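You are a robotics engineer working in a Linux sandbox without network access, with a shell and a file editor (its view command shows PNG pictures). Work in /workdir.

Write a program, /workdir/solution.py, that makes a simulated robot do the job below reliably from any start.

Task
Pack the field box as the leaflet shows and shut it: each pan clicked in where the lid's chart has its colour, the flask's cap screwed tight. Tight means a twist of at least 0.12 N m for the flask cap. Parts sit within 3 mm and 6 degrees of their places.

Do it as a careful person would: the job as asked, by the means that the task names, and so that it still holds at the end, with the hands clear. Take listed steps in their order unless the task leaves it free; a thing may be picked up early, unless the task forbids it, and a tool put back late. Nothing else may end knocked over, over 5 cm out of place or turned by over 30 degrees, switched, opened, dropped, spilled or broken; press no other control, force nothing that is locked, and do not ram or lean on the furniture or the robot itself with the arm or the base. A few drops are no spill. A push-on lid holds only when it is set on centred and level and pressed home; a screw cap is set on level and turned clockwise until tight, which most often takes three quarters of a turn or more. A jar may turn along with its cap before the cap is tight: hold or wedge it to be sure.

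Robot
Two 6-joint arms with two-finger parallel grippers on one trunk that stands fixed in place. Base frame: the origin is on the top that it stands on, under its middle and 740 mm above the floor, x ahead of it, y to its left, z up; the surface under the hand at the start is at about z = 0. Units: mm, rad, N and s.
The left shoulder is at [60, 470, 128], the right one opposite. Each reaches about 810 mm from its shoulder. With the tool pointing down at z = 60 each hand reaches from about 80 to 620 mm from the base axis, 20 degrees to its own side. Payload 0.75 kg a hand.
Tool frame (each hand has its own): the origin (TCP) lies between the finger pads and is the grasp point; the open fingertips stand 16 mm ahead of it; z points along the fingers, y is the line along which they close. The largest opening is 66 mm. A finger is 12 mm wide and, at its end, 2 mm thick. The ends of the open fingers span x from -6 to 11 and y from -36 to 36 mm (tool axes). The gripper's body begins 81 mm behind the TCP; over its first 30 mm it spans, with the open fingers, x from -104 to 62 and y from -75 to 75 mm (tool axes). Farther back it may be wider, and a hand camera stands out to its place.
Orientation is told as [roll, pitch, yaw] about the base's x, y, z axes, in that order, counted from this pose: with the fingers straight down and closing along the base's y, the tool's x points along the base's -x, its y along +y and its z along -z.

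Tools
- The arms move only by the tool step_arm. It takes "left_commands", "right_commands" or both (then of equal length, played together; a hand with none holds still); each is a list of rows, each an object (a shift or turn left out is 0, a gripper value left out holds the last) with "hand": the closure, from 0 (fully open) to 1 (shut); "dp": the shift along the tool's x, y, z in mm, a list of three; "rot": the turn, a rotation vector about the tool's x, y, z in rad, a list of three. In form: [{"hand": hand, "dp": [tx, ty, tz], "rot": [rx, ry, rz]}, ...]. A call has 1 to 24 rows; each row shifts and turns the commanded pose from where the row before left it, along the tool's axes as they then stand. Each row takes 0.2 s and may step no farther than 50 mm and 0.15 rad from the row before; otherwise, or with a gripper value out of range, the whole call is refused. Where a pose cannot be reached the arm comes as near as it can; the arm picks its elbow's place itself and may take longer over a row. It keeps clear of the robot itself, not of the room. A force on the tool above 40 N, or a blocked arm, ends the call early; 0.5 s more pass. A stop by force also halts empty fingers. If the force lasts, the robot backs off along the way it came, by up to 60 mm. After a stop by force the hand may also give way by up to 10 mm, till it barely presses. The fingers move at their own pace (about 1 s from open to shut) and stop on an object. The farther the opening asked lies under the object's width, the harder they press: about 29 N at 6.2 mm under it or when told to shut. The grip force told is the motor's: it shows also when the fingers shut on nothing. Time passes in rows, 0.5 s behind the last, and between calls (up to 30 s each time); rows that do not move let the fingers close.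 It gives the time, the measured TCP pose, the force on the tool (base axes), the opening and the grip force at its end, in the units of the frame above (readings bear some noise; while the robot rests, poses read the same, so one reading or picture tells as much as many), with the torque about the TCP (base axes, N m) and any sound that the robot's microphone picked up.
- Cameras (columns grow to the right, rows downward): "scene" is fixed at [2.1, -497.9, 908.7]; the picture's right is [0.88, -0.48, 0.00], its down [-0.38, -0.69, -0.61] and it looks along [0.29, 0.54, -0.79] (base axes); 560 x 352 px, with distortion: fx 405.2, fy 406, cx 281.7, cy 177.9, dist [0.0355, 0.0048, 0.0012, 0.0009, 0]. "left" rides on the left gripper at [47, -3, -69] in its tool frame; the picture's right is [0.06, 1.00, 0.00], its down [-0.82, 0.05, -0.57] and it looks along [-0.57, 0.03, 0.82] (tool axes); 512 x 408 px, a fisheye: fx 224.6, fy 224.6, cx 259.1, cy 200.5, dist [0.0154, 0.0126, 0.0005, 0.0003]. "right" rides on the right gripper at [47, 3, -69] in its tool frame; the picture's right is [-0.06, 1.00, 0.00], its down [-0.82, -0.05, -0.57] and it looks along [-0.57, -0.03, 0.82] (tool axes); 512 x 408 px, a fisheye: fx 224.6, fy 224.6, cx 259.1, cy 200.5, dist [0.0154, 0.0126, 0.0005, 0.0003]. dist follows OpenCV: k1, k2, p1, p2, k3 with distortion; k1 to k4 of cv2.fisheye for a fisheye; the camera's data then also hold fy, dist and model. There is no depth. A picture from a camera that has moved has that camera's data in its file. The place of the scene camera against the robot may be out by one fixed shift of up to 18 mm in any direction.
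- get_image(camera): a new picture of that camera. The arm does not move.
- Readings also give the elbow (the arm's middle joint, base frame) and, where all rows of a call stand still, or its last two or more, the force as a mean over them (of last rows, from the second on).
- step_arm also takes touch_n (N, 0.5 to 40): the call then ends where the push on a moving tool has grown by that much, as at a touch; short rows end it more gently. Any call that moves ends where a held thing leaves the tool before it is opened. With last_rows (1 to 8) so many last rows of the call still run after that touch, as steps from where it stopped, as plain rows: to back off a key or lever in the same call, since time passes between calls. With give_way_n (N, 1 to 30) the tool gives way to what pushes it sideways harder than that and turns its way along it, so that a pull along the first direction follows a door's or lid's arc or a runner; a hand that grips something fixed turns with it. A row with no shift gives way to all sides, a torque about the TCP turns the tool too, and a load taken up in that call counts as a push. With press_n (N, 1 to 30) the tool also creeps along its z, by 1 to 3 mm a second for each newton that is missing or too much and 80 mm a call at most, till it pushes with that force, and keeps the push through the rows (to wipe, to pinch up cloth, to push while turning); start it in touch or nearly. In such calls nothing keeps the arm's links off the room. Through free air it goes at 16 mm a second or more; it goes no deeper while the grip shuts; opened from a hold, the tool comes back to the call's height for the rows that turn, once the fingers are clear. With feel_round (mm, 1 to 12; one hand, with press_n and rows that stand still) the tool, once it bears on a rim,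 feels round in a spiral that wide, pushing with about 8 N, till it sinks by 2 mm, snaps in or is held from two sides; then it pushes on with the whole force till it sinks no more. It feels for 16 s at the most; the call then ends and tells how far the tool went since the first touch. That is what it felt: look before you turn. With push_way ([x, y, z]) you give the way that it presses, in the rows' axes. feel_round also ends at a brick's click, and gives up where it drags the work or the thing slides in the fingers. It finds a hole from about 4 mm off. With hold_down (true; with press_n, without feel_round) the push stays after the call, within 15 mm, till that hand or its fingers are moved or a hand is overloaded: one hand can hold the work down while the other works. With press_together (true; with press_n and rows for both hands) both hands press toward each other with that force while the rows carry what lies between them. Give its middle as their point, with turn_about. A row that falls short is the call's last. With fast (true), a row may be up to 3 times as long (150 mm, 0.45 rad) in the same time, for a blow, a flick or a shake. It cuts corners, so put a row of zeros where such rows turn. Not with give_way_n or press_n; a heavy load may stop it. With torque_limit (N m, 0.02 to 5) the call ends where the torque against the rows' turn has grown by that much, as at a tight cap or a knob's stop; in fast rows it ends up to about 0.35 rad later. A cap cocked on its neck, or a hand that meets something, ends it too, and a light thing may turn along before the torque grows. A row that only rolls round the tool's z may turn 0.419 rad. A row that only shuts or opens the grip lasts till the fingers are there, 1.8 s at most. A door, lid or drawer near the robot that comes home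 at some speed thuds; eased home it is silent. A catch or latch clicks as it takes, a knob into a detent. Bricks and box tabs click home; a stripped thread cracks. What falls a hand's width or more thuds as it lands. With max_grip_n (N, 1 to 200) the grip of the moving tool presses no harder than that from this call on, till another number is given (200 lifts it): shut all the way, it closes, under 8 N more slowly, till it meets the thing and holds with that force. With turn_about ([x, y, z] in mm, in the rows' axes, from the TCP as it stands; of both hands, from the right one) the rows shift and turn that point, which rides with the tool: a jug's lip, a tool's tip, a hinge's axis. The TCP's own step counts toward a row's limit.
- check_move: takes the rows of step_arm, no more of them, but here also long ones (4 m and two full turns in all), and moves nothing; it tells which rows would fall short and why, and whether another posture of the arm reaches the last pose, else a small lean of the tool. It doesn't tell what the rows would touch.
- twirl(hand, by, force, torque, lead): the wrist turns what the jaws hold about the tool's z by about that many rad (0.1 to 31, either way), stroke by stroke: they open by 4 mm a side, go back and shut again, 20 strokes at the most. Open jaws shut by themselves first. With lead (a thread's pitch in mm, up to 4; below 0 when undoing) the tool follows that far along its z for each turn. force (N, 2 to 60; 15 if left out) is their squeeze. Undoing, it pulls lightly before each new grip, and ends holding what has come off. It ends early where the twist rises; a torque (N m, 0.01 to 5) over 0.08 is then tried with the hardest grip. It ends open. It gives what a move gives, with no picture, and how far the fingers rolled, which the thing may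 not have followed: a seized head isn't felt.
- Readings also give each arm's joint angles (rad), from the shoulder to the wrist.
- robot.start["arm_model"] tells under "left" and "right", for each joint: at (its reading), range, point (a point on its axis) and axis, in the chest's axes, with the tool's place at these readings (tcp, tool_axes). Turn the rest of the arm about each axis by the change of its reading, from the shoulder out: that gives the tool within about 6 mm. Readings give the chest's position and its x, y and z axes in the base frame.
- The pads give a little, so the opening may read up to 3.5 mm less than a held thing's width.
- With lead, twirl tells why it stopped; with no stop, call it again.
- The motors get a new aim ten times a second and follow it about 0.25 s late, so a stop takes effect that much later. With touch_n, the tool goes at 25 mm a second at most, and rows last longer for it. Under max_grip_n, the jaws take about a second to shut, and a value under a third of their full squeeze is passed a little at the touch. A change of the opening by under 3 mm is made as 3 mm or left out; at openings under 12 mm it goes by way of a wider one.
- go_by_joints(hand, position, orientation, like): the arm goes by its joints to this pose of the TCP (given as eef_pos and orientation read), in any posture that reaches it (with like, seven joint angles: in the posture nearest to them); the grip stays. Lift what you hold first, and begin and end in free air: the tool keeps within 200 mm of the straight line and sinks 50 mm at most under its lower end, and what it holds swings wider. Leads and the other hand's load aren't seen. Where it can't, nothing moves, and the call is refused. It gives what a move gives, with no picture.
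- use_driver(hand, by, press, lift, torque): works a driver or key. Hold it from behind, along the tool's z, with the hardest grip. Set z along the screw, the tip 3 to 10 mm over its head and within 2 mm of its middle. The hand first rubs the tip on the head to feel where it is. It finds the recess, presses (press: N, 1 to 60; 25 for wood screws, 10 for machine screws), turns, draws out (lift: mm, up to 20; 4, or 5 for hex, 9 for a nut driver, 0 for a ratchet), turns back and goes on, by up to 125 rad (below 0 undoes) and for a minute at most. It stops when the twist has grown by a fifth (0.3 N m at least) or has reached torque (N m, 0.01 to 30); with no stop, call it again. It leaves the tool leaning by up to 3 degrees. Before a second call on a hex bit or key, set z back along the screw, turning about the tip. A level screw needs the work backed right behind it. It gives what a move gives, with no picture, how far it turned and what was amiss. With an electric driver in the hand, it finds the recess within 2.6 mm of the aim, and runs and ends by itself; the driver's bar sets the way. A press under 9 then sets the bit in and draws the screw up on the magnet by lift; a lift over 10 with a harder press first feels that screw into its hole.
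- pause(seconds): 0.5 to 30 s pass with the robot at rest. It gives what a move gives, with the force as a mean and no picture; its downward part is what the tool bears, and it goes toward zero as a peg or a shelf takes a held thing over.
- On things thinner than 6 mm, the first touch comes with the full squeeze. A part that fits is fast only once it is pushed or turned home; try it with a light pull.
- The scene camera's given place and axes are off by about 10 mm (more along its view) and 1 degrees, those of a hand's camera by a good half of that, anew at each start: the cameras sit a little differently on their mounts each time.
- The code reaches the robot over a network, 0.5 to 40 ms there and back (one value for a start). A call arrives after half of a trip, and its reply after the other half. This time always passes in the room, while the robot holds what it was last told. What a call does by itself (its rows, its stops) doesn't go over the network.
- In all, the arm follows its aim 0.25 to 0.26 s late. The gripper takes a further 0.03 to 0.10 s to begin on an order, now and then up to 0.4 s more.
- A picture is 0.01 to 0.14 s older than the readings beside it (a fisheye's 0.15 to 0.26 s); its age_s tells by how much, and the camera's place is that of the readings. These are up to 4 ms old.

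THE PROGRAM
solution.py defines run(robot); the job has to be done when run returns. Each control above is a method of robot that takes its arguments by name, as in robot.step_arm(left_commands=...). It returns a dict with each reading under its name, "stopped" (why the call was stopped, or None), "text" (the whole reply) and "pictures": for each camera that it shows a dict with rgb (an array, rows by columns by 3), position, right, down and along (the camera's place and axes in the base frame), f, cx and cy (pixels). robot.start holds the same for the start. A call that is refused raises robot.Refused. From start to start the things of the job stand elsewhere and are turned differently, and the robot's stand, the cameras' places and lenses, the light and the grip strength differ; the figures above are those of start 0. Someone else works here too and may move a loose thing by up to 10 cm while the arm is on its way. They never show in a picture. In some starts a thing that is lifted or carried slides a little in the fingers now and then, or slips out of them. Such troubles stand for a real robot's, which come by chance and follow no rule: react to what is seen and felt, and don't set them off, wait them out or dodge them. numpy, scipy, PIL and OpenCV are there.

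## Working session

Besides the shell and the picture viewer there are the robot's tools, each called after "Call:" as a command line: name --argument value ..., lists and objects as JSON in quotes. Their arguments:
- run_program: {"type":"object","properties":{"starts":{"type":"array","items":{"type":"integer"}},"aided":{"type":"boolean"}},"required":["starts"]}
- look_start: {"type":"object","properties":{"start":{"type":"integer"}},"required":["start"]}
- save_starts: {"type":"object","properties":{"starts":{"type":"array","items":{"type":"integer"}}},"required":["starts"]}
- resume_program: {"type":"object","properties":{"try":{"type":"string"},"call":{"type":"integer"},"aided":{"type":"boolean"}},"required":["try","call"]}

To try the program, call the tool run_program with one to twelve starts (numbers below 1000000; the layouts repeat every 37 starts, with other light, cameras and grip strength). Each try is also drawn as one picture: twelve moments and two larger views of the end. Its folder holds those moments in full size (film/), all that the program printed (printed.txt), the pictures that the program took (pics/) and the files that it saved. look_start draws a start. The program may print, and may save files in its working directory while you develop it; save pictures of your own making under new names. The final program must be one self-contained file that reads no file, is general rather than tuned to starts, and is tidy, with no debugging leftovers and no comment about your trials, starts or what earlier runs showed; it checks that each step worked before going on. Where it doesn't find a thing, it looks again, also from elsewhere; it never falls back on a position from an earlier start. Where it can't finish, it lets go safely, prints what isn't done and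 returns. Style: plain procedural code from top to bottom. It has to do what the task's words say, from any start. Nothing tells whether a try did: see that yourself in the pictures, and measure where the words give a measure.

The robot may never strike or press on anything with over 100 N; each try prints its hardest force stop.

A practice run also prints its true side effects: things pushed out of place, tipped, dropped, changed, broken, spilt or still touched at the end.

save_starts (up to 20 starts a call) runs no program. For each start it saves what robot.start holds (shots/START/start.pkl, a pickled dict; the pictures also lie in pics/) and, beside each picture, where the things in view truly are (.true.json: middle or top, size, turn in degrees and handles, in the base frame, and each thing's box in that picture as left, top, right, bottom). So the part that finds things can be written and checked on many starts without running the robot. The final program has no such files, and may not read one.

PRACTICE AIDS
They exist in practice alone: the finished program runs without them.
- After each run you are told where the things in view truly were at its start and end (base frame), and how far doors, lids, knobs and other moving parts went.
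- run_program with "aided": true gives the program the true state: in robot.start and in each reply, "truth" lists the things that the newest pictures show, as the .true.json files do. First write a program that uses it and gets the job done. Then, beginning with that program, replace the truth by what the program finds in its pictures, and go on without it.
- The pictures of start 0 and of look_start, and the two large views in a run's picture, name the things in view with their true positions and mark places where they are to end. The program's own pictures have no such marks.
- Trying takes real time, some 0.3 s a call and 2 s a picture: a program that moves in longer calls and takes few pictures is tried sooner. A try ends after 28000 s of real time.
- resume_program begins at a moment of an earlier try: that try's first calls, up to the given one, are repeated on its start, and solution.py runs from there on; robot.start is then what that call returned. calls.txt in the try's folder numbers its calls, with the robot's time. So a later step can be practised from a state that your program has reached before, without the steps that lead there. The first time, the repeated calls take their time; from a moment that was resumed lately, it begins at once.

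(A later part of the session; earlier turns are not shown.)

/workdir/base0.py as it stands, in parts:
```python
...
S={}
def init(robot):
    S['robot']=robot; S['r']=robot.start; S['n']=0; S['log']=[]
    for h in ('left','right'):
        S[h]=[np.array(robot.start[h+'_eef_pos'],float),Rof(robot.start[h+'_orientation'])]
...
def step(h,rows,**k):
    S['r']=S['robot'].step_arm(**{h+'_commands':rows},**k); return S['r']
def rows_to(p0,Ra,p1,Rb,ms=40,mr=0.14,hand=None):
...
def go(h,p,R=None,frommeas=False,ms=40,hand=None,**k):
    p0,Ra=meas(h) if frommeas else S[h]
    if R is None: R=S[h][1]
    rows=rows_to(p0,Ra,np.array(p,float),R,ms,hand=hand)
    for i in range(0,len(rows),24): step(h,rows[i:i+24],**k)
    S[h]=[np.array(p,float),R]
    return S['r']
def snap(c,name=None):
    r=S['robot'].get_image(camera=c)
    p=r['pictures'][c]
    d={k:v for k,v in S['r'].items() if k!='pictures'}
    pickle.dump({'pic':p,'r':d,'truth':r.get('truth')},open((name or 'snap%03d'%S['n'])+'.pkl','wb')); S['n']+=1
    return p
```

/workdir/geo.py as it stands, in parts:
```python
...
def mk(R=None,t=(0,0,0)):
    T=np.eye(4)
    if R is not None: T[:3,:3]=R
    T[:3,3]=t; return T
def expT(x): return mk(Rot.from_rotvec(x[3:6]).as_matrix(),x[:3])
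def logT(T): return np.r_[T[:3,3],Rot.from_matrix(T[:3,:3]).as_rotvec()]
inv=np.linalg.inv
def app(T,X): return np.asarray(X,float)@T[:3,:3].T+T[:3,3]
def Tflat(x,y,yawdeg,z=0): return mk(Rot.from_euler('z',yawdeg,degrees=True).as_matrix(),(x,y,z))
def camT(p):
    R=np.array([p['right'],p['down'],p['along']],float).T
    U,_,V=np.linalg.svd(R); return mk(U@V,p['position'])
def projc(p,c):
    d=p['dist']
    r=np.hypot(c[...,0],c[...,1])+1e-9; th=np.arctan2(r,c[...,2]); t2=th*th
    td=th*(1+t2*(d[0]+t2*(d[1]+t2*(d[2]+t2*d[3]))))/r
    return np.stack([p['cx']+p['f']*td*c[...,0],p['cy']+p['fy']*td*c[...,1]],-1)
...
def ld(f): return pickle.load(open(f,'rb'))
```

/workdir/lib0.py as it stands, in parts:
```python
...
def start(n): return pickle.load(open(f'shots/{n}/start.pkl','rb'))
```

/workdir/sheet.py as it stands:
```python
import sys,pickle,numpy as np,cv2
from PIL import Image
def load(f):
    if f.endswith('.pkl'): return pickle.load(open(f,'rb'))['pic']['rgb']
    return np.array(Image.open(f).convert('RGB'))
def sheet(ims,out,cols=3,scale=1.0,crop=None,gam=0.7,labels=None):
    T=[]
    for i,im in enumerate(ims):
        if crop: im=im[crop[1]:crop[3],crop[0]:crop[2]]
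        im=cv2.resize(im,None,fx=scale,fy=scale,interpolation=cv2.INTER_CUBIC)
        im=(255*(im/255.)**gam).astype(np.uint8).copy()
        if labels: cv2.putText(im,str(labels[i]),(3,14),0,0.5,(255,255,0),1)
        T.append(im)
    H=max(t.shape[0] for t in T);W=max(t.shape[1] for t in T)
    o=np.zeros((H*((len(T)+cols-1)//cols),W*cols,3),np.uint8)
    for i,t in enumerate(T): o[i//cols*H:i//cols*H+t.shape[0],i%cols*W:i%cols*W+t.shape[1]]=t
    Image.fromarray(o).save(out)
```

View /workdir/tmp/a.png

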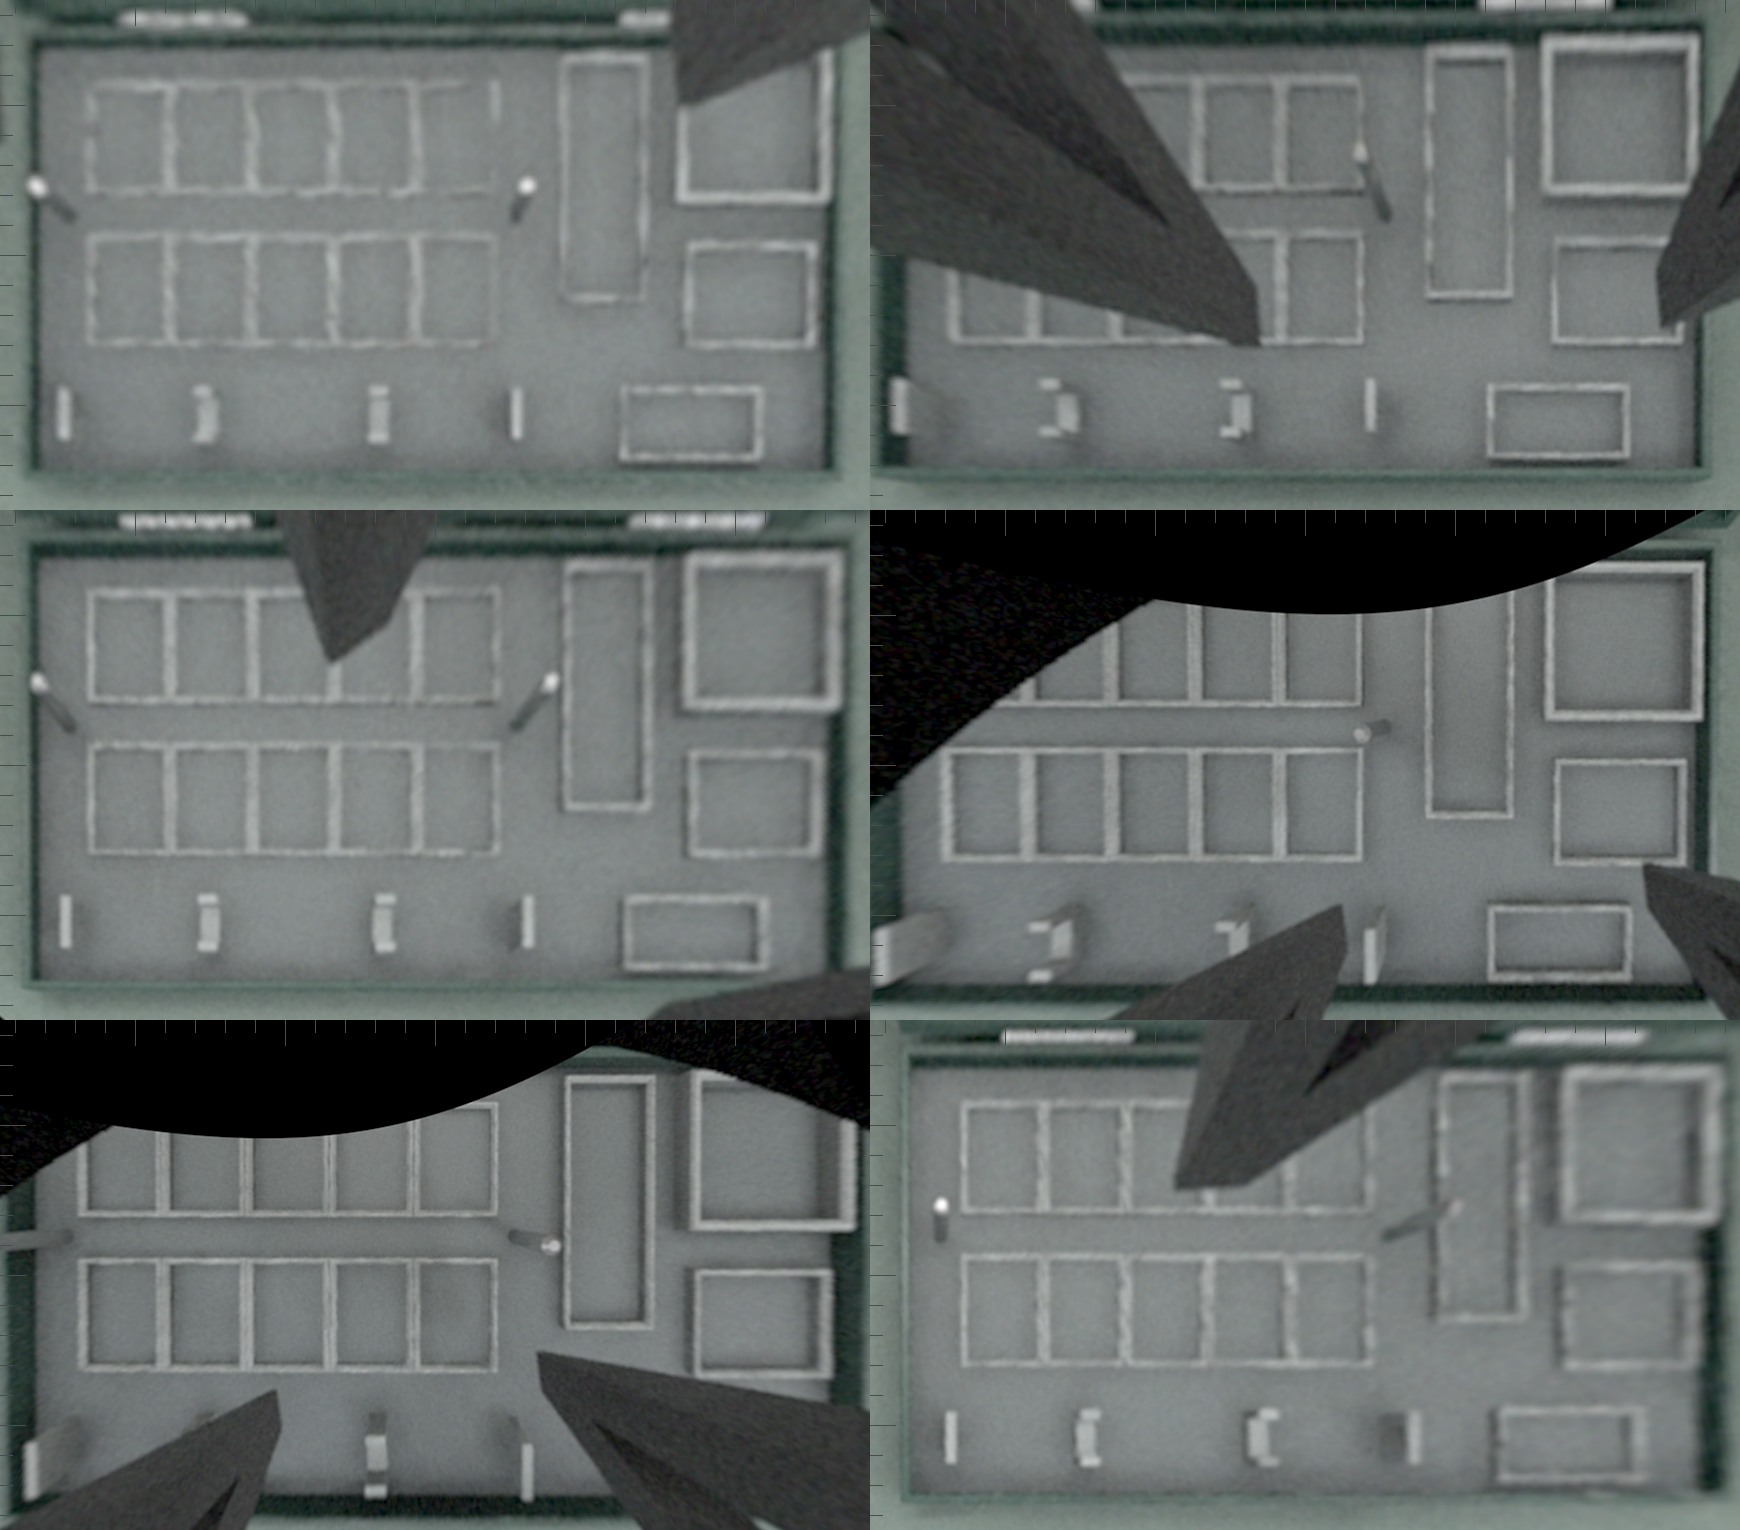

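```bash
cd /workdir; cat > tmp/tri.py <<'EOF'
import sys; sys.path.insert(0,'.')
from geo import *
from sheet import *
M,V=ld('tmp/ba.pkl'); V=dict(V)
off={0:(0,0),5:(870,0),6:(0,510),11:(870,510),12:(0,1020),14:(870,1020)}
def tri(L):
    A=np.zeros((3,3));b=np.zeros(3)
    for o,d in L:
        d=d/np.linalg.norm(d); P=np.eye(3)-np.outer(d,d); A+=P;b+=P@o
    return np.linalg.solve(A,b)
def t(name,*pts):
    L=[]
    for x,y in pts:
        k=[k for k,o in off.items() if o[0]<=x<o[0]+870 and o[1]<=y<o[1]+510][0]
        P=np.array([(x-off[k][0])/3-145,85-(y-off[k][1])/3,4]); C=inv(V[k])[:3,3]; L.append((C,P-C))
    print(name,tri(L))
t('rpin tip',(527,186),(1361,152),(551,681),(1362,734),(551,1246),(1455,1207))
t('rpin base',(516,217),(1385,215),(516,726),(1385,727),(516,1238),(1387,1237))
t('lpin tip',(37,186),(39,682),(941,1205))
t('lpin base',(72,217),(72,727),(68,1238),(941,1237))
t('rstop',(516,413),(1371,405),(528,921),(1371,956),(527,1472),(1414,1437))
t('lstop',(64,413),(901,406),(66,921),(31,1470),(951,1437))
t('c2 back',(379,391),(1231,384),(386,900),(1225,927),(1270,1414))
t('c2 front',(379,437),(1231,430),(386,947),(376,1492),(1270,1461))
t('c2 bed',(379,417),(1241,412),(382,925),(376,1452),(1258,1440))
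t('c1 back',(203,391),(1050,384),(209,900),(1038,927),(1092,1414))
t('c1 front',(203,437),(1050,431),(209,947),(1038,975),(1092,1461))
t('c1 bed',(208,417),(1067,412),(211,925),(1062,940),(1086,1440))
ims=[];L=[0,6,7,14,16,10]
for i in L:
    p=ld(f'runs/006_start34/B_{i}.pkl')['pic']
    im=cv2.resize(p['rgb'],None,fx=1.7,fy=1.7,interpolation=cv2.INTER_CUBIC)
    def line(a,b,c=(255,0,0)):
        q=projc(p,app(V[i],np.linspace(a,b,30)))
        for x in q: cv2.circle(im,tuple(int(k) for k in (x+.5)*1.7),1,c,-1)
    for z in (0,14):
        c=[(-133,-73,z),(133,-73,z),(133,73,z),(-133,73,z)]
        for j in range(4): line(c[j],c[j-1],(255,255*(z>0),0))
    for ang,col in ((10,(0,255,255)),(20,(255,0,255))):
        a=np.radians(ang); e=np.array([0,np.sin(a),np.cos(a)])*146
        A=np.array([-133,75,14.]);B=np.array([133,75,14.])
        line(A,A+e,col);line(B,B+e,col);line(A+e,B+e,col)
    ims.append(im[:600])
sheet(ims,'tmp/a.png',2,gam=0.55,labels=L)
EOF
python3 tmp/tri.py
```

```text
rpin tip [26.84 12.39 29.7 ]
rpin base [26.82 12.55  4.71]
lpin tip [-121.71   12.92   28.82]
lpin base [-121.02   12.38    4.8 ]
rstop [ 25.53 -54.52  17.21]
lstop [-118.51  -54.38   17.1 ]
c2 back [-18.35 -47.22  15.43]
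c2 front [-18.37 -61.94  15.54]
c2 bed [-18.67 -54.6    9.6 ]
c1 back [-74.28 -47.21  15.69]
c1 front [-74.31 -61.85  15.64]
c1 bed [-74.23 -54.6    9.8 ]
```

View /workdir/tmp/a.png

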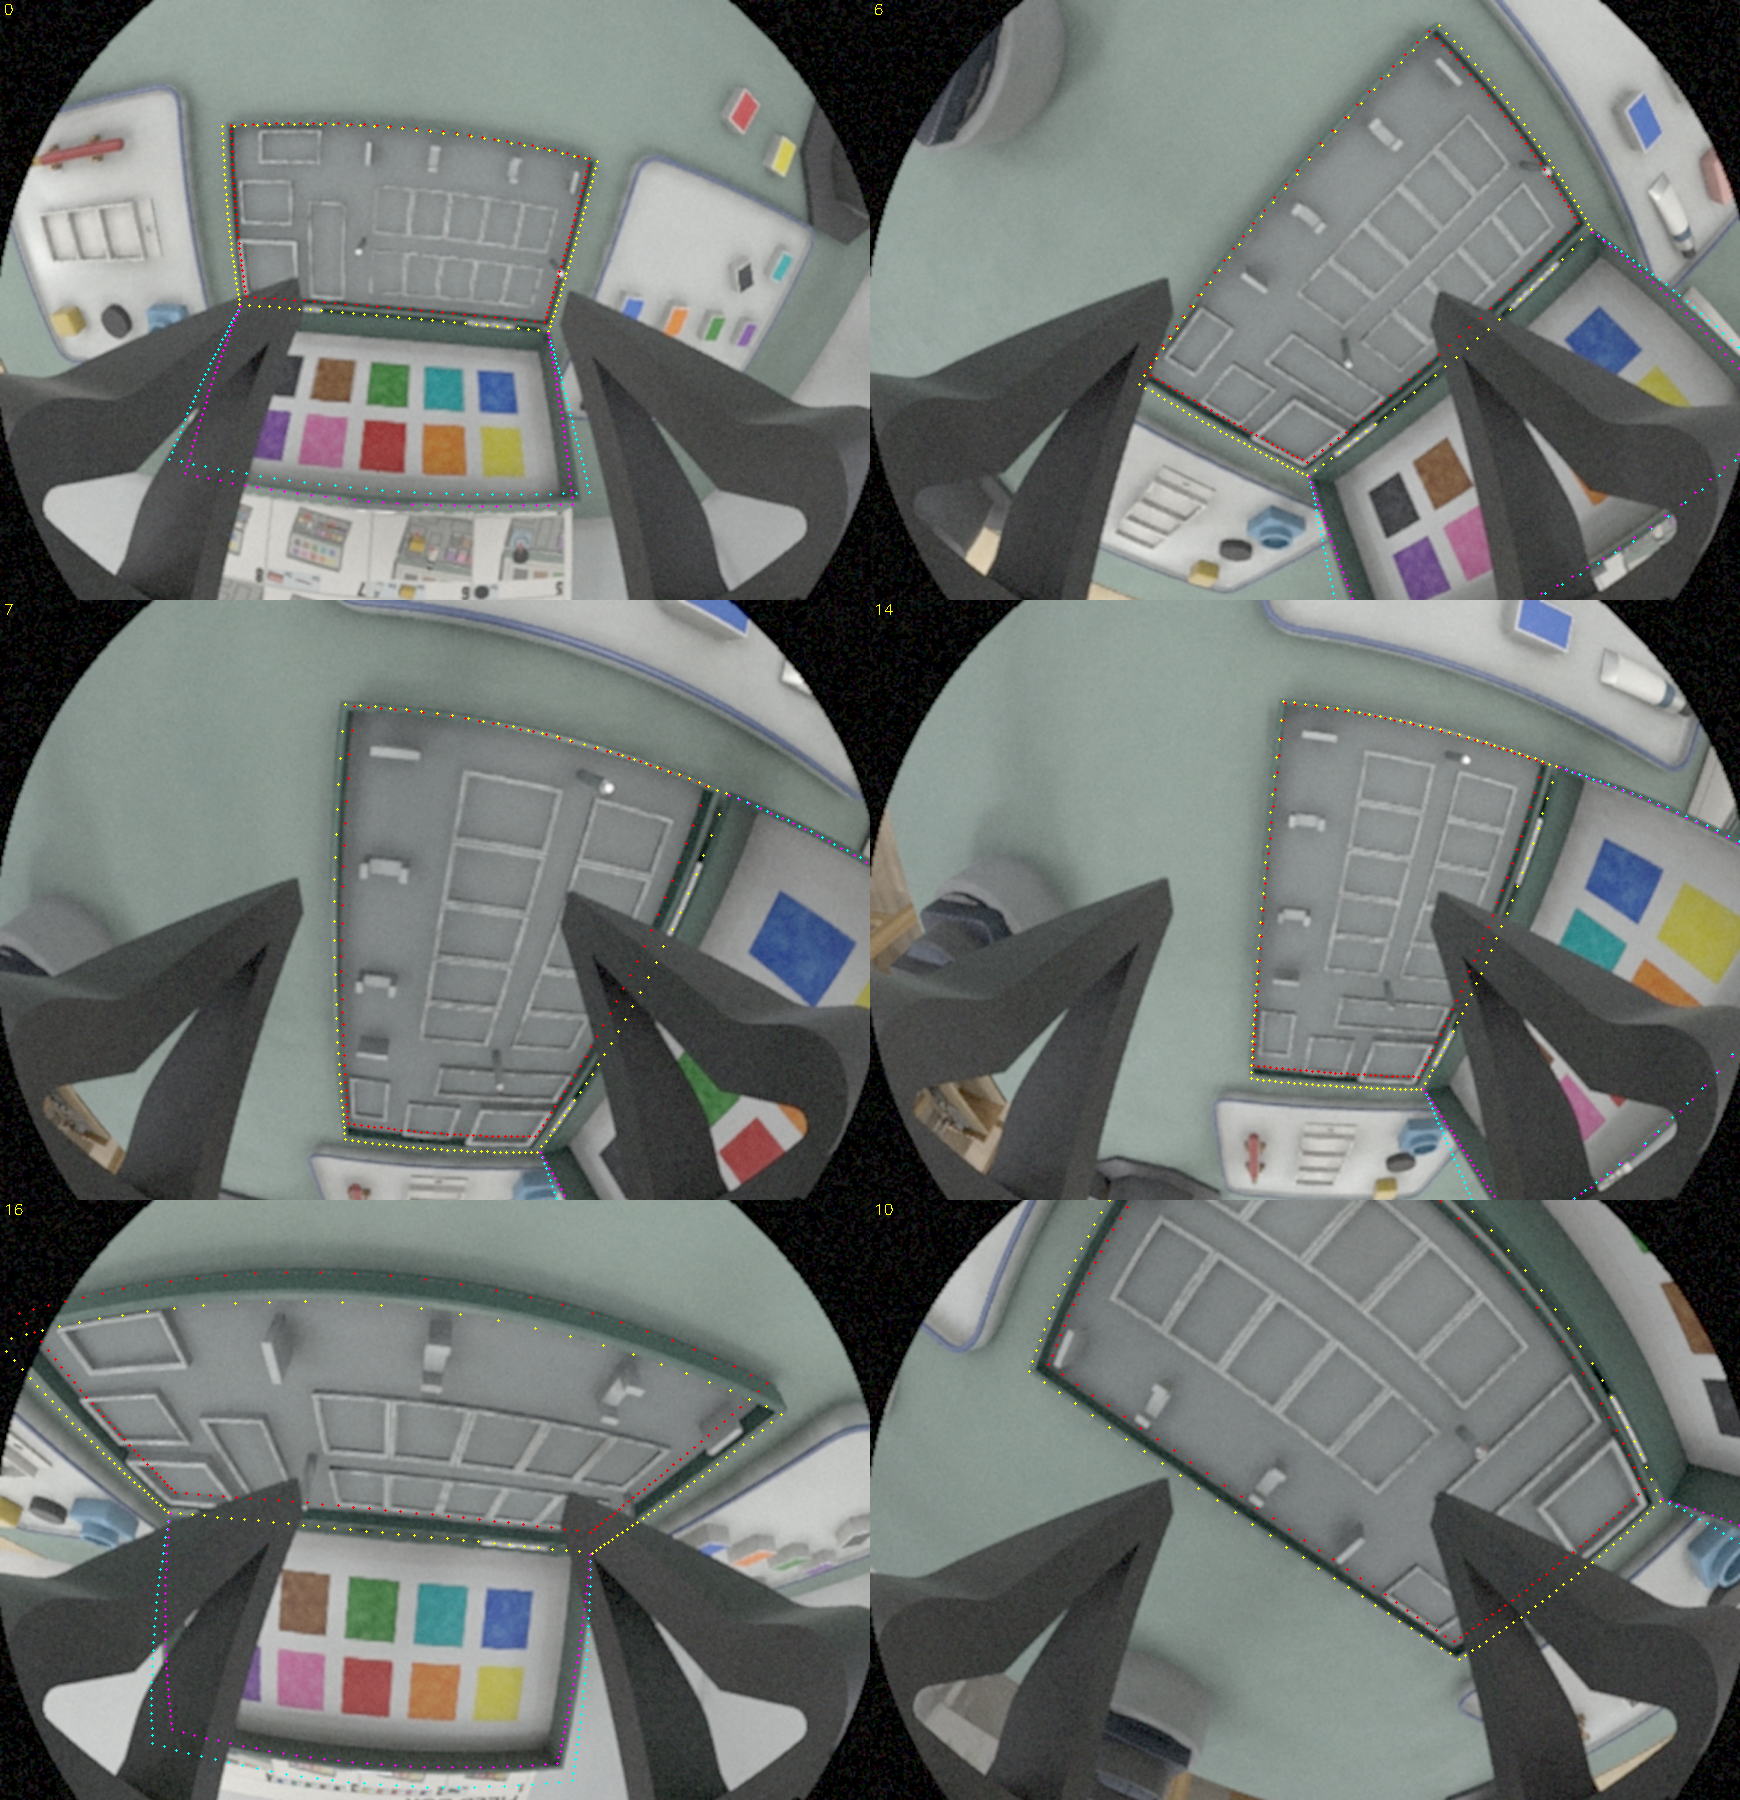

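```bash
cd /workdir; cat > kin.py <<'EOF'
from geo import *
R0=np.diag([-1.,1,-1])
def Rof(o): return Rot.from_euler('xyz',o).as_matrix()@R0
def Rx(a): c,s=np.cos(a),np.sin(a); return np.array([[1,0,0],[0,c,-s],[0,s,c]])
def Ry(a): c,s=np.cos(a),np.sin(a); return np.array([[c,0,s],[0,1,0],[-s,0,c]])
def Rz(a): c,s=np.cos(a),np.sin(a); return np.array([[c,-s,0],[s,c,0],[0,0,1]])
SH={'left':np.array([60,470,127.9]),'right':np.array([60,-470,127.9])}
def jq(h,r):
    q=np.array(r[h+'_joint angles'],float)[[0,1,3,4,5,6]]
    return q*([-1,1,1,-1,1,-1] if h=='left' else 1)
def fk(h,q):
    R=Rz(q[0])@Ry(q[1]); p=SH[h]+R@[59.55,0,300]
    R=R@Ry(q[2]); p=p+R@[0,0,300]
    R=R@Rz(q[3])@Ry(q[4])@Rz(q[5]); p=p+R@[0,0,199.7]
    return mk(R,p)
def Tread(h,r): return mk(Rof(r[h+'_orientation']),r[h+'_eef_pos'])
EOF
cat > tmp/kc.py <<'EOF'
import sys; sys.path.insert(0,'.')
from kin import *
from scipy.optimize import least_squares
M,V=ld('tmp/ba.pkl')
Tb=Tflat(259,21,-88); D=[]
for i,T in V:
    d=ld(f'runs/006_start34/B_{i}.pkl'); q=jq('left',d['r']); Tr=Tread('left',d['r'])
    e=logT(inv(Tr)@fk('left',q)); m=inv(Tr)@camT(d['pic'])
    print(i,q,'fk-read',e[:3],e[3:]*57.3,'mount',m[:3,3],logT(m)[3:]*57.3,d['pic']['age_s'])
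    D.append((q,Tr,m,Tb@inv(T),i,d['r']))
m0=D[0][2]
def F(x,out=False):
    r=[]
    for q,Tr,m,Tc,i,_ in D:
        T=fk('left',q+x[:6])@inv(fk('left',q))@Tr@expT(x[6:12])@m0
        e=np.r_[Tc[:3,3]-T[:3,3],Rot.from_matrix(Tc[:3,:3]@T[:3,:3].T).as_rotvec()*57.3]
        if out: print(i,e,_['left_wrist_force'])
        r.append(e*[1,1,1,2,2,2])
    return np.r_[np.concatenate(r),x[6:9]/5,x[9:12]/.01]
s=least_squares(F,np.zeros(12),loss='soft_l1'); print(s.x[:6]*57.3,s.x[6:9],s.x[9:]*57.3); F(s.x,True)
EOF
python3 tmp/kc.py
```

```text
0 [-1.23  0.4   1.06  0.01  1.7  -1.22] fk-read [ 0.22 -0.2   0.15] [-0.06  0.02  0.15] mount [ 46.98  -2.61 -68.96] [-28.08 -26.47  83.72] 0.18
1 [-1.24  0.4   1.35  0.01  1.41 -1.24] fk-read [0.13 0.04 0.52] [-0.09  0.1   0.07] mount [ 46.88  -2.53 -69.07] [-28.01 -26.41  83.68] 0.185
2 [-1.21  0.26  1.79  0.01  1.11 -1.22] fk-read [0.27 0.24 0.61] [-0.13  0.03  0.08] mount [ 47.03  -2.35 -68.86] [-28.08 -26.42  83.71] 0.167
3 [-1.26  0.45  1.51  0.01  1.19 -1.26] fk-read [-0.23  0.16  0.22] [-0.   -0.02 -0.04] mount [ 47.32  -2.51 -68.71] [-28.05 -26.52  83.75] 0.18
4 [-1.31  0.72  1.04  0.01  1.39 -1.31] fk-read [-0.37 -0.02 -0.21] [0.02 0.05 0.04] mount [ 46.77  -2.36 -69.3 ] [-28.04 -26.47  83.74] 0.184
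5 [-1.31  0.72  0.88  0.01  1.57 -1.31] fk-read [ 0.19 -0.21  0.12] [-0.01  0.02  0.13] mount [ 46.93  -2.5  -69.03] [-28.1  -26.48  83.74] 0.188
6 [-1.27  0.4   1.32  0.01  1.46 -0.27] fk-read [-0.01  0.31 -0.05] [ 0.04  0.15 -0.02] mount [ 47.21  -2.3  -69.27] [-27.98 -26.47  83.68] 0.174
7 [-1.17  0.26  1.73  0.01  1.17  0.4 ] fk-read [-0.01 -0.08 -0.35] [0.   0.05 0.15] mount [ 47.5   -2.84 -68.94] [-28.02 -26.54  83.71] 0.181
8 [-1.22  0.46  1.46  0.01  1.22  0.35] fk-read [ 0.18 -0.05 -0.1 ] [0.05 0.09 0.04] mount [ 47.21  -3.04 -69.02] [-28.03 -26.49  83.69] 0.195
9 [-1.27  0.75  0.97  0.01  1.43  0.3 ] fk-read [-0.11 -0.04  0.21] [ 0.01  0.01 -0.06] mount [ 47.52  -2.85 -68.87] [-28.07 -26.5   83.69] 0.199
10 [-1.21  0.47  1.38  0.02  1.33  1.39] fk-read [ 0.09 -0.01 -0.02] [0.05 0.06 0.04] mount [ 46.82  -3.19 -68.97] [-28.02 -26.52  83.74] 0.175
11 [-1.25  0.76  0.94  0.02  1.45  1.84] fk-read [0.14 0.05 0.35] [0.02 0.07 0.  ] mount [ 46.88  -3.15 -68.91] [-28.1  -26.46  83.75] 0.19
12 [-1.21  0.54  1.39  0.02  1.23  1.88] fk-read [ 0.75 -0.07  0.1 ] [ 0.06  0.11 -0.06] mount [ 47.23  -3.2  -68.9 ] [-28.03 -26.51  83.7 ] 0.194
13 [-1.15  0.34  1.72  0.02  1.11  1.95] fk-read [-0.14 -0.4   0.46] [0.19 0.02 0.05] mount [ 47.15  -3.35 -68.8 ] [-28.08 -26.53  83.66] 0.175
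14 [-1.21  0.2   1.61  0.01  1.36  0.36] fk-read [ 0.09  0.45 -0.55] [0.01 0.03 0.01] mount [ 47.24  -2.77 -69.02] [-27.97 -26.52  83.68] 0.187
15 [-1.31  0.24  1.52  0.01  1.38 -1.31] fk-read [ 0.09  0.01 -0.14] [-0.05 -0.01  0.1 ] mount [ 46.87  -2.46 -69.19] [-28.07 -26.47  83.76] 0.166
16 [-1.5   0.42  1.64  0.68  1.14 -1.82] fk-read [-0.25 -0.26 -0.3 ] [ 0.02 -0.   -0.02] mount [ 46.8   -2.38 -68.82] [-28.05 -26.5   83.64] 0.183
20 [-1.29  0.28  1.5   0.01  1.39 -1.29] fk-read [ 0.37  0.17 -0.01] [0.08 0.02 0.04] mount [ 46.88  -2.05 -68.88] [-28.   -26.51  83.68] 0.188
[ 0.48 -0.15  0.6  -0.74  0.87 -5.96] [1.52 1.9  5.41] [-0.48 -0.11 -0.  ]
0 [-2.29  1.05  0.03 -0.25 -0.21 -0.4 ] [-1.4, 6.3, -2.8]
1 [-0.34  0.19  0.2  -0.15  0.03 -0.1 ] [0.3, -1.9, 1.6]
2 [  1.38 -30.11   2.53   0.86   0.52   0.69] [1.4, -5.1, -1.1]
3 [ 0.3   0.49 -0.75 -0.15 -0.2  -0.09] [-1.1, 3.5, 0.0]
4 [ 0.66 -0.26 -1.46  0.13 -0.21 -0.04] [-2.0, 6.9, -1.3]
5 [-0.08 -0.1  -0.58  0.08  0.04 -0.25] [-0.4, 2.9, -2.1]
6 [-0.94 -0.32 -0.57 -0.09 -0.14 -0.03] [2.9, -6.5, 0.1]
7 [ 0.62 -1.19  0.91  0.06  0.18  0.21] [2.3, -5.1, -0.1]
8 [ 0.35 -0.3   0.26 -0.03  0.06  0.17] [-1.5, 4.6, -1.1]
9 [ 0.77 -1.13  0.03  0.45  0.23  0.18] [-1.7, 7.2, -0.7]
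10 [ 0.59  2.5   0.16 -0.95  0.25  0.03] [2.1, -6.2, -1.4]
11 [-0.47 -0.29  0.17  0.11 -0.43 -0.15] [-2.2, 7.6, -0.5]
12 [ 0.49  1.28  0.45 -0.25 -0.17  0.13] [2.5, -6.7, -0.5]
13 [ 0.06  0.23  0.87 -0.02 -0.21  0.19] [2.4, -6.1, -1.1]
14 [-0.95 -0.94  0.1  -0.06 -0.06  0.08] [0.6, -2.1, -2.6]
15 [-1.26  0.22 -0.32 -0.04 -0.15 -0.15] [-1.4, 4.1, -1.2]
16 [ 0.27  1.5  -1.1   0.34  0.07  0.06] [0.9, -0.5, 1.6]
20 [-1.17  0.44 -0.23 -0.17 -0.16 -0.12] [1.6, -5.0, -0.1]
```

```bash
cd /workdir
cat >> kin.py <<'EOF'
L1=np.hypot(59.55,300); PH=np.arctan2(59.55,300)
def ik(h,T):
    w=T[:3,3]-199.7*T[:3,2]-SH[h]; az=np.arctan2(w[1],w[0]); r=np.hypot(w[0],w[1]); d=np.hypot(r,w[2])
    b=np.arccos(np.clip((d*d-L1*L1-9e4)/(600*L1),-1,1)); a=np.arctan2(r,w[2])-np.arctan2(300*np.sin(b),L1+300*np.cos(b))
    M=(Rz(az)@Ry(a+b)).T@T[:3,:3]
    return np.array([az,a-PH,b+PH,np.arctan2(M[1,2],M[0,2]),np.arccos(np.clip(M[2,2],-1,1)),np.arctan2(M[2,1],-M[2,0])])
EOF
cat > exp1.py <<'EOF'
def run(robot):
    init(robot); rng=np.random.default_rng(1); log=[]
    def both(Ts,extra=0):
        rows={}
        n=1
        for h in Ts:
            n=max(n,len(rows_to(*S[h],*Ts[h])))
        for h in Ts:
            p0,Ra=S[h]; p1,Rb=Ts[h]
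            rv=Rot.from_matrix(Ra.T@Rb).as_rotvec(); R=Ra; rr=[]
            for i in range(n):
                rr.append({'dp':(R.T@(p1-p0)/n).tolist(),'rot':(rv/n).tolist()}); R=R@Rot.from_rotvec(rv/n).as_matrix()
            rows[h+'_commands']=rr+[{}]*extra; S[h]=[p1,Rb]
        r=robot.step_arm(**rows); S['r']=r
        log.append(({h:(S[h][0].copy(),S[h][1].copy()) for h in Ts},{k:v for k,v in r.items() if k!='pictures'}))
    for base in ([300,300,260],[280,130,230],[180,330,200]):
        cur={'left':(np.array(base,float),Rof([0,0,0])),'right':(np.array(base,float)*[1,-1,1],Rof([0,0,0]))}
        both(cur); both(cur,4)
        for i in range(24):
            a=[25,8,3,1.5,1.5,1.5][i%6]
            cur={h:(cur[h][0]*(i%6>0)+(i%6==0)*np.array(base)*[1,1 if h=='left' else -1,1]+rng.uniform(-a,a,3),Rot.from_rotvec(rng.uniform(-a,a,3)/200).as_matrix()@(cur[h][1] if i%6 else Rof([0,0,0]))) for h in cur}
            both(cur)
            if i%6==0: both(cur)
    pickle.dump(log,open('fric.pkl','wb'))
    if robot.start['left_eef_pos'][0]>360:
        go('right',[300,-300,260],Rof([0,0,0])); go('left',[300,330,300],Rof([0,0,0]))
        go('right',[300,-100,220],Rof([0,0,0]))
        go('left',[300,200,250],Rof([0,-0.9,-1.57]))
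        for c in (0,0.5):
            step('right',[{'hand':c}]*5)
            for y in (0,0.785,1.57,2.9):
                go('right',[300,-100,220],Rof([0,0,y])); step('right',[{}]); snap('left',f'G_{c}_{y}')
EOF
cat base0.py exp1.py > solution.py
```

```text
(no output)
```

Call:
run_program --starts '[0,6,24]'

```text
start 0: the program ran to its end; ended at 109 s after 120 calls; force stops 0; side effects: none; picture: runs/007_start0/film.png
truly, at the start (base frame, mm): field box middle [323.0, 67.0, 16.0], turned -96.0 degrees; white gouache tube middle [434.0, 277.0, 12.0], turned -87.0 degrees; water flask middle [409.0, -144.0, 18.0], turned -88.0 degrees; pocket sponge middle [413.0, -294.0, 15.0], turned -83.0 degrees; pink eraser middle [434.0, 332.0, 12.0], turned 0.0 degrees; pocket brush middle [241.0, -224.0, 18.0], turned -88.0 degrees; mixing insert middle [316.0, -222.0, 10.0], turned -88.0 degrees; lemon pan middle [173.0, 386.0, 7.0], turned 26.0 degrees; tangerine pan middle [350.0, 332.0, 11.0], turned -86.0 degrees; vermilion pan middle [284.0, 310.0, 11.0], turned -10.0 degrees; opera pan middle [434.0, 388.0, 11.0], turned -96.0 degrees; mauve pan middle [350.0, 444.0, 11.0], turned -84.0 degrees; azure pan middle [350.0, 276.0, 11.0], turned -89.0 degrees; lagoon pan middle [266.0, 444.0, 11.0], turned -94.0 degrees; leaf green pan middle [350.0, 388.0, 11.0], turned -82.0 degrees; earth brown pan middle [434.0, 444.0, 11.0], turned -87.0 degrees
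truly, at the end (base frame, mm): field box middle [323.0, 67.0, 16.0], turned -96.0 degrees; white gouache tube middle [434.0, 277.0, 12.0], turned -87.0 degrees; water flask middle [409.0, -144.0, 18.0], turned -88.0 degrees; pocket sponge middle [413.0, -294.0, 15.0], turned -83.0 degrees; pink eraser middle [434.0, 332.0, 12.0], turned 0.0 degrees; pocket brush middle [241.0, -224.0, 18.0], turned -88.0 degrees; mixing insert middle [316.0, -222.0, 10.0], turned -88.0 degrees; lemon pan middle [173.0, 386.0, 7.0], turned 26.0 degrees; tangerine pan middle [350.0, 332.0, 11.0], turned -86.0 degrees; vermilion pan middle [284.0, 310.0, 11.0], turned -10.0 degrees; opera pan middle [434.0, 388.0, 11.0], turned -96.0 degrees; mauve pan middle [350.0, 444.0, 11.0], turned -84.0 degrees; azure pan middle [350.0, 276.0, 11.0], turned -89.0 degrees; lagoon pan middle [266.0, 444.0, 11.0], turned -94.0 degrees; leaf green pan middle [350.0, 388.0, 11.0], turned -82.0 degrees; earth brown pan middle [434.0, 444.0, 11.0], turned -87.0 degrees

start 6: the program ran to its end; ended at 73 s after 90 calls; force stops 0; side effects: none; picture: runs/007_start6/film.png
truly, at the start (base frame, mm): field box middle [234.0, 20.0, 16.0], turned -91.0 degrees; white gouache tube middle [384.0, 227.0, 12.0], turned -87.0 degrees; water flask middle [354.0, -187.0, 18.0], turned -90.0 degrees; pocket sponge middle [354.0, -337.0, 15.0], turned -85.0 degrees; pink eraser middle [384.0, 282.0, 12.0], turned 0.0 degrees; pocket brush middle [183.0, -262.0, 18.0], turned -90.0 degrees; mixing insert middle [259.0, -262.0, 10.0], turned -90.0 degrees; lemon pan middle [106.0, 349.0, 7.0], turned 22.0 degrees; tangerine pan middle [300.0, 282.0, 11.0], turned -86.0 degrees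; vermilion pan middle [235.0, 291.0, 11.0], turned 135.0 degrees; opera pan middle [384.0, 338.0, 11.0], turned -96.0 degrees; mauve pan middle [300.0, 394.0, 11.0], turned -84.0 degrees; azure pan middle [300.0, 226.0, 11.0], turned -89.0 degrees; lagoon pan middle [216.0, 394.0, 11.0], turned -94.0 degrees; leaf green pan middle [300.0, 338.0, 11.0], turned -82.0 degrees; earth brown pan middle [384.0, 394.0, 11.0], turned -87.0 degrees
truly, at the end (base frame, mm): field box middle [234.0, 20.0, 16.0], turned -91.0 degrees; white gouache tube middle [384.0, 227.0, 12.0], turned -87.0 degrees; water flask middle [354.0, -187.0, 18.0], turned -90.0 degrees; pocket sponge middle [354.0, -337.0, 15.0], turned -85.0 degrees; pink eraser middle [384.0, 282.0, 12.0], turned 0.0 degrees; pocket brush middle [183.0, -262.0, 18.0], turned -90.0 degrees; mixing insert middle [259.0, -262.0, 10.0], turned -90.0 degrees; lemon pan middle [106.0, 349.0, 7.0], turned 22.0 degrees; tangerine pan middle [300.0, 282.0, 11.0], turned -86.0 degrees; vermilion pan middle [235.0, 291.0, 11.0], turned 135.0 degrees; opera pan middle [384.0, 338.0, 11.0], turned -96.0 degrees; mauve pan middle [300.0, 394.0, 11.0], turned -84.0 degrees; azure pan middle [300.0, 226.0, 11.0], turned -89.0 degrees; lagoon pan middle [216.0, 394.0, 11.0], turned -94.0 degrees; leaf green pan middle [300.0, 338.0, 11.0], turned -82.0 degrees; earth brown pan middle [384.0, 394.0, 11.0], turned -87.0 degrees

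start 24: the program ran to its end; ended at 74 s after 90 calls; force stops 0; side effects: none; picture: runs/007_start24/film.png
truly, at the start (base frame, mm): field box middle [265.0, 17.0, 16.0], turned -91.0 degrees; white gouache tube middle [384.0, 227.0, 12.0], turned -87.0 degrees; water flask middle [359.0, -195.0, 18.0], turned -86.0 degrees; pocket sponge middle [370.0, -345.0, 15.0], turned -81.0 degrees; pink eraser middle [384.0, 282.0, 12.0], turned 0.0 degrees; pocket brush middle [194.0, -282.0, 18.0], turned -86.0 degrees; mixing insert middle [270.0, -277.0, 10.0], turned -86.0 degrees; lemon pan middle [216.0, 226.0, 11.0], turned -98.0 degrees; tangerine pan middle [300.0, 282.0, 11.0], turned -86.0 degrees; vermilion pan middle [237.0, 288.0, 11.0], turned 140.0 degrees; opera pan middle [384.0, 338.0, 11.0], turned -96.0 degrees; mauve pan middle [300.0, 394.0, 11.0], turned -84.0 degrees; azure pan middle [300.0, 226.0, 11.0], turned -89.0 degrees; lagoon pan middle [216.0, 394.0, 11.0], turned -94.0 degrees; leaf green pan middle [300.0, 338.0, 11.0], turned -82.0 degrees; earth brown pan middle [384.0, 394.0, 11.0], turned -87.0 degrees
truly, at the end (base frame, mm): field box middle [265.0, 17.0, 16.0], turned -91.0 degrees; white gouache tube middle [384.0, 227.0, 12.0], turned -87.0 degrees; water flask middle [359.0, -195.0, 18.0], turned -86.0 degrees; pocket sponge middle [370.0, -345.0, 15.0], turned -81.0 degrees; pink eraser middle [384.0, 282.0, 12.0], turned 0.0 degrees; pocket brush middle [194.0, -282.0, 18.0], turned -86.0 degrees; mixing insert middle [270.0, -277.0, 10.0], turned -86.0 degrees; lemon pan middle [216.0, 226.0, 11.0], turned -98.0 degrees; tangerine pan middle [300.0, 282.0, 11.0], turned -86.0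 degrees; vermilion pan middle [237.0, 288.0, 11.0], turned 140.0 degrees; opera pan middle [384.0, 338.0, 11.0], turned -96.0 degrees; mauve pan middle [300.0, 394.0, 11.0], turned -84.0 degrees; azure pan middle [300.0, 226.0, 11.0], turned -89.0 degrees; lagoon pan middle [216.0, 394.0, 11.0], turned -94.0 degrees; leaf green pan middle [300.0, 338.0, 11.0], turned -82.0 degrees; earth brown pan middle [384.0, 394.0, 11.0], turned -87.0 degrees
```

```bash
ls /workdir/runs
```

```text
002_start1
004_start25
005_start28
006_start34
007_start0
007_start24
007_start6
```

```bash
cd /workdir; ls -la --time-style=full-iso runs/007_start*/calls.txt; python3 -c "import matplotlib; print(matplotlib.__version__)"; cat > tmp/fr.py <<'EOF'
import sys; sys.path.insert(0,'.')
from kin import *
import matplotlib; matplotlib.use('Agg'); import matplotlib.pyplot as plt
fig,ax=plt.subplots(6,6,figsize=(18,14))
for si,s in enumerate((0,6,24)):
  log=ld(f'runs/007_start{s}/fric.pkl')
  for hi,h in enumerate(('left','right')):
    qc=np.array([ik(h,mk(c[h][1],c[h][0])) for c,r in log]); qm=np.array([ik(h,Tread(h,r)) for c,r in log])
    for j in range(6):
        a=ax[si*2+hi,j]; a.scatter(np.clip(np.diff(qm[:,j])*1e3,-40,40),(qc-qm)[1:,j]*1e3,c=np.arange(len(qc)-1)//30,s=12,cmap='brg'); a.grid(); a.set_title(f'{s} {h} j{j}')
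plt.tight_layout(); plt.savefig('tmp/a.png',dpi=90)
EOF
python3 tmp/fr.py; python3 -c "
from sheet import *
import glob
F=sorted(glob.glob('runs/007_start0/G_*.pkl'))
sheet([load(f) for f in F],'tmp/b.png',4,0.85,gam=0.45,labels=[f[-12:] for f in F])"
```

```text
-rw-r--r-- 1 agent agent 2302 1970-01-01 00:00:00.000000000 +0000 runs/007_start0/calls.txt
-rw-r--r-- 1 agent agent 1691 1970-01-01 00:00:00.000000000 +0000 runs/007_start24/calls.txt
-rw-r--r-- 1 agent agent 1690 1970-01-01 00:00:00.000000000 +0000 runs/007_start6/calls.txtTraceback (most recent call last):
  File "<string>", line 1, in <module>
    import matplotlib; print(matplotlib.__version__)
    ^^^^^^^^^^^^^^^^^
ModuleNotFoundError: No module named 'matplotlib'
Traceback (most recent call last):
  File "/workdir/tmp/fr.py", line 3, in <module>
    import matplotlib; matplotlib.use('Agg'); import matplotlib.pyplot as plt
    ^^^^^^^^^^^^^^^^^
ModuleNotFoundError: No module named 'matplotlib'
```

```bash
cd /workdir; pip list 2>/dev/null | head -20; cat >> sheet.py <<'EOF'
def plot(series,W=300,H=200,title='',lines=False):
    im=np.full((H,W,3),255,np.uint8)
    X=np.concatenate([np.asarray(s[0],float) for s in series]);Y=np.concatenate([np.asarray(s[1],float) for s in series])
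    x0,x1,y0,y1=X.min(),X.max()+1e-9,Y.min(),Y.max()+1e-9
    f=lambda x,y:(int(8+(x-x0)/(x1-x0)*(W-16)),int(H-16-(y-y0)/(y1-y0)*(H-34)))
    if x0<0<x1: cv2.line(im,f(0,y0),f(0,y1),(190,190,190))
    if y0<0<y1: cv2.line(im,f(x0,0),f(x1,0),(190,190,190))
    C=[(220,0,0),(0,150,0),(0,0,220),(200,120,0),(150,0,150),(0,150,150)]
    for i,(x,y) in enumerate(series):
        P=[f(a,b) for a,b in zip(x,y)]
        for k,p in enumerate(P):
            cv2.circle(im,p,2,C[i%6],-1)
            if lines and k: cv2.line(im,P[k-1],p,C[i%6])
    cv2.putText(im,f'{title} y {y0:.3g}..{y1:.3g}',(3,12),0,0.42,(0,0,0),1); cv2.putText(im,f'x {x0:.3g}..{x1:.3g}',(3,H-3),0,0.42,(0,0,0),1)
    cv2.rectangle(im,(0,0),(W-1,H-1),(0,0,0)); return im
EOF
cat > tmp/fr.py <<'EOF'
import sys; sys.path.insert(0,'.')
from kin import *
from sheet import *
P=[]
for si,s in enumerate((0,6,24)):
  log=ld(f'runs/007_start{s}/fric.pkl')
  for hi,h in enumerate(('left','right')):
    qc=np.array([ik(h,mk(c[h][1],c[h][0])) for c,r in log]); qm=np.array([ik(h,Tread(h,r)) for c,r in log])
    for j in range(6):
        x=np.clip(np.diff(qm[:,j],prepend=qm[0,j])*1e3,-30,30);y=(qc-qm)[:,j]*1e3
        P.append(plot([(x[k:k+30],y[k:k+30]) for k in (0,30,60)],270,170,f'{s} {h} j{j}'))
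sheet(P,'tmp/a.png',6,gam=1)
EOF
python3 tmp/fr.py
```

```text
(no output)
```

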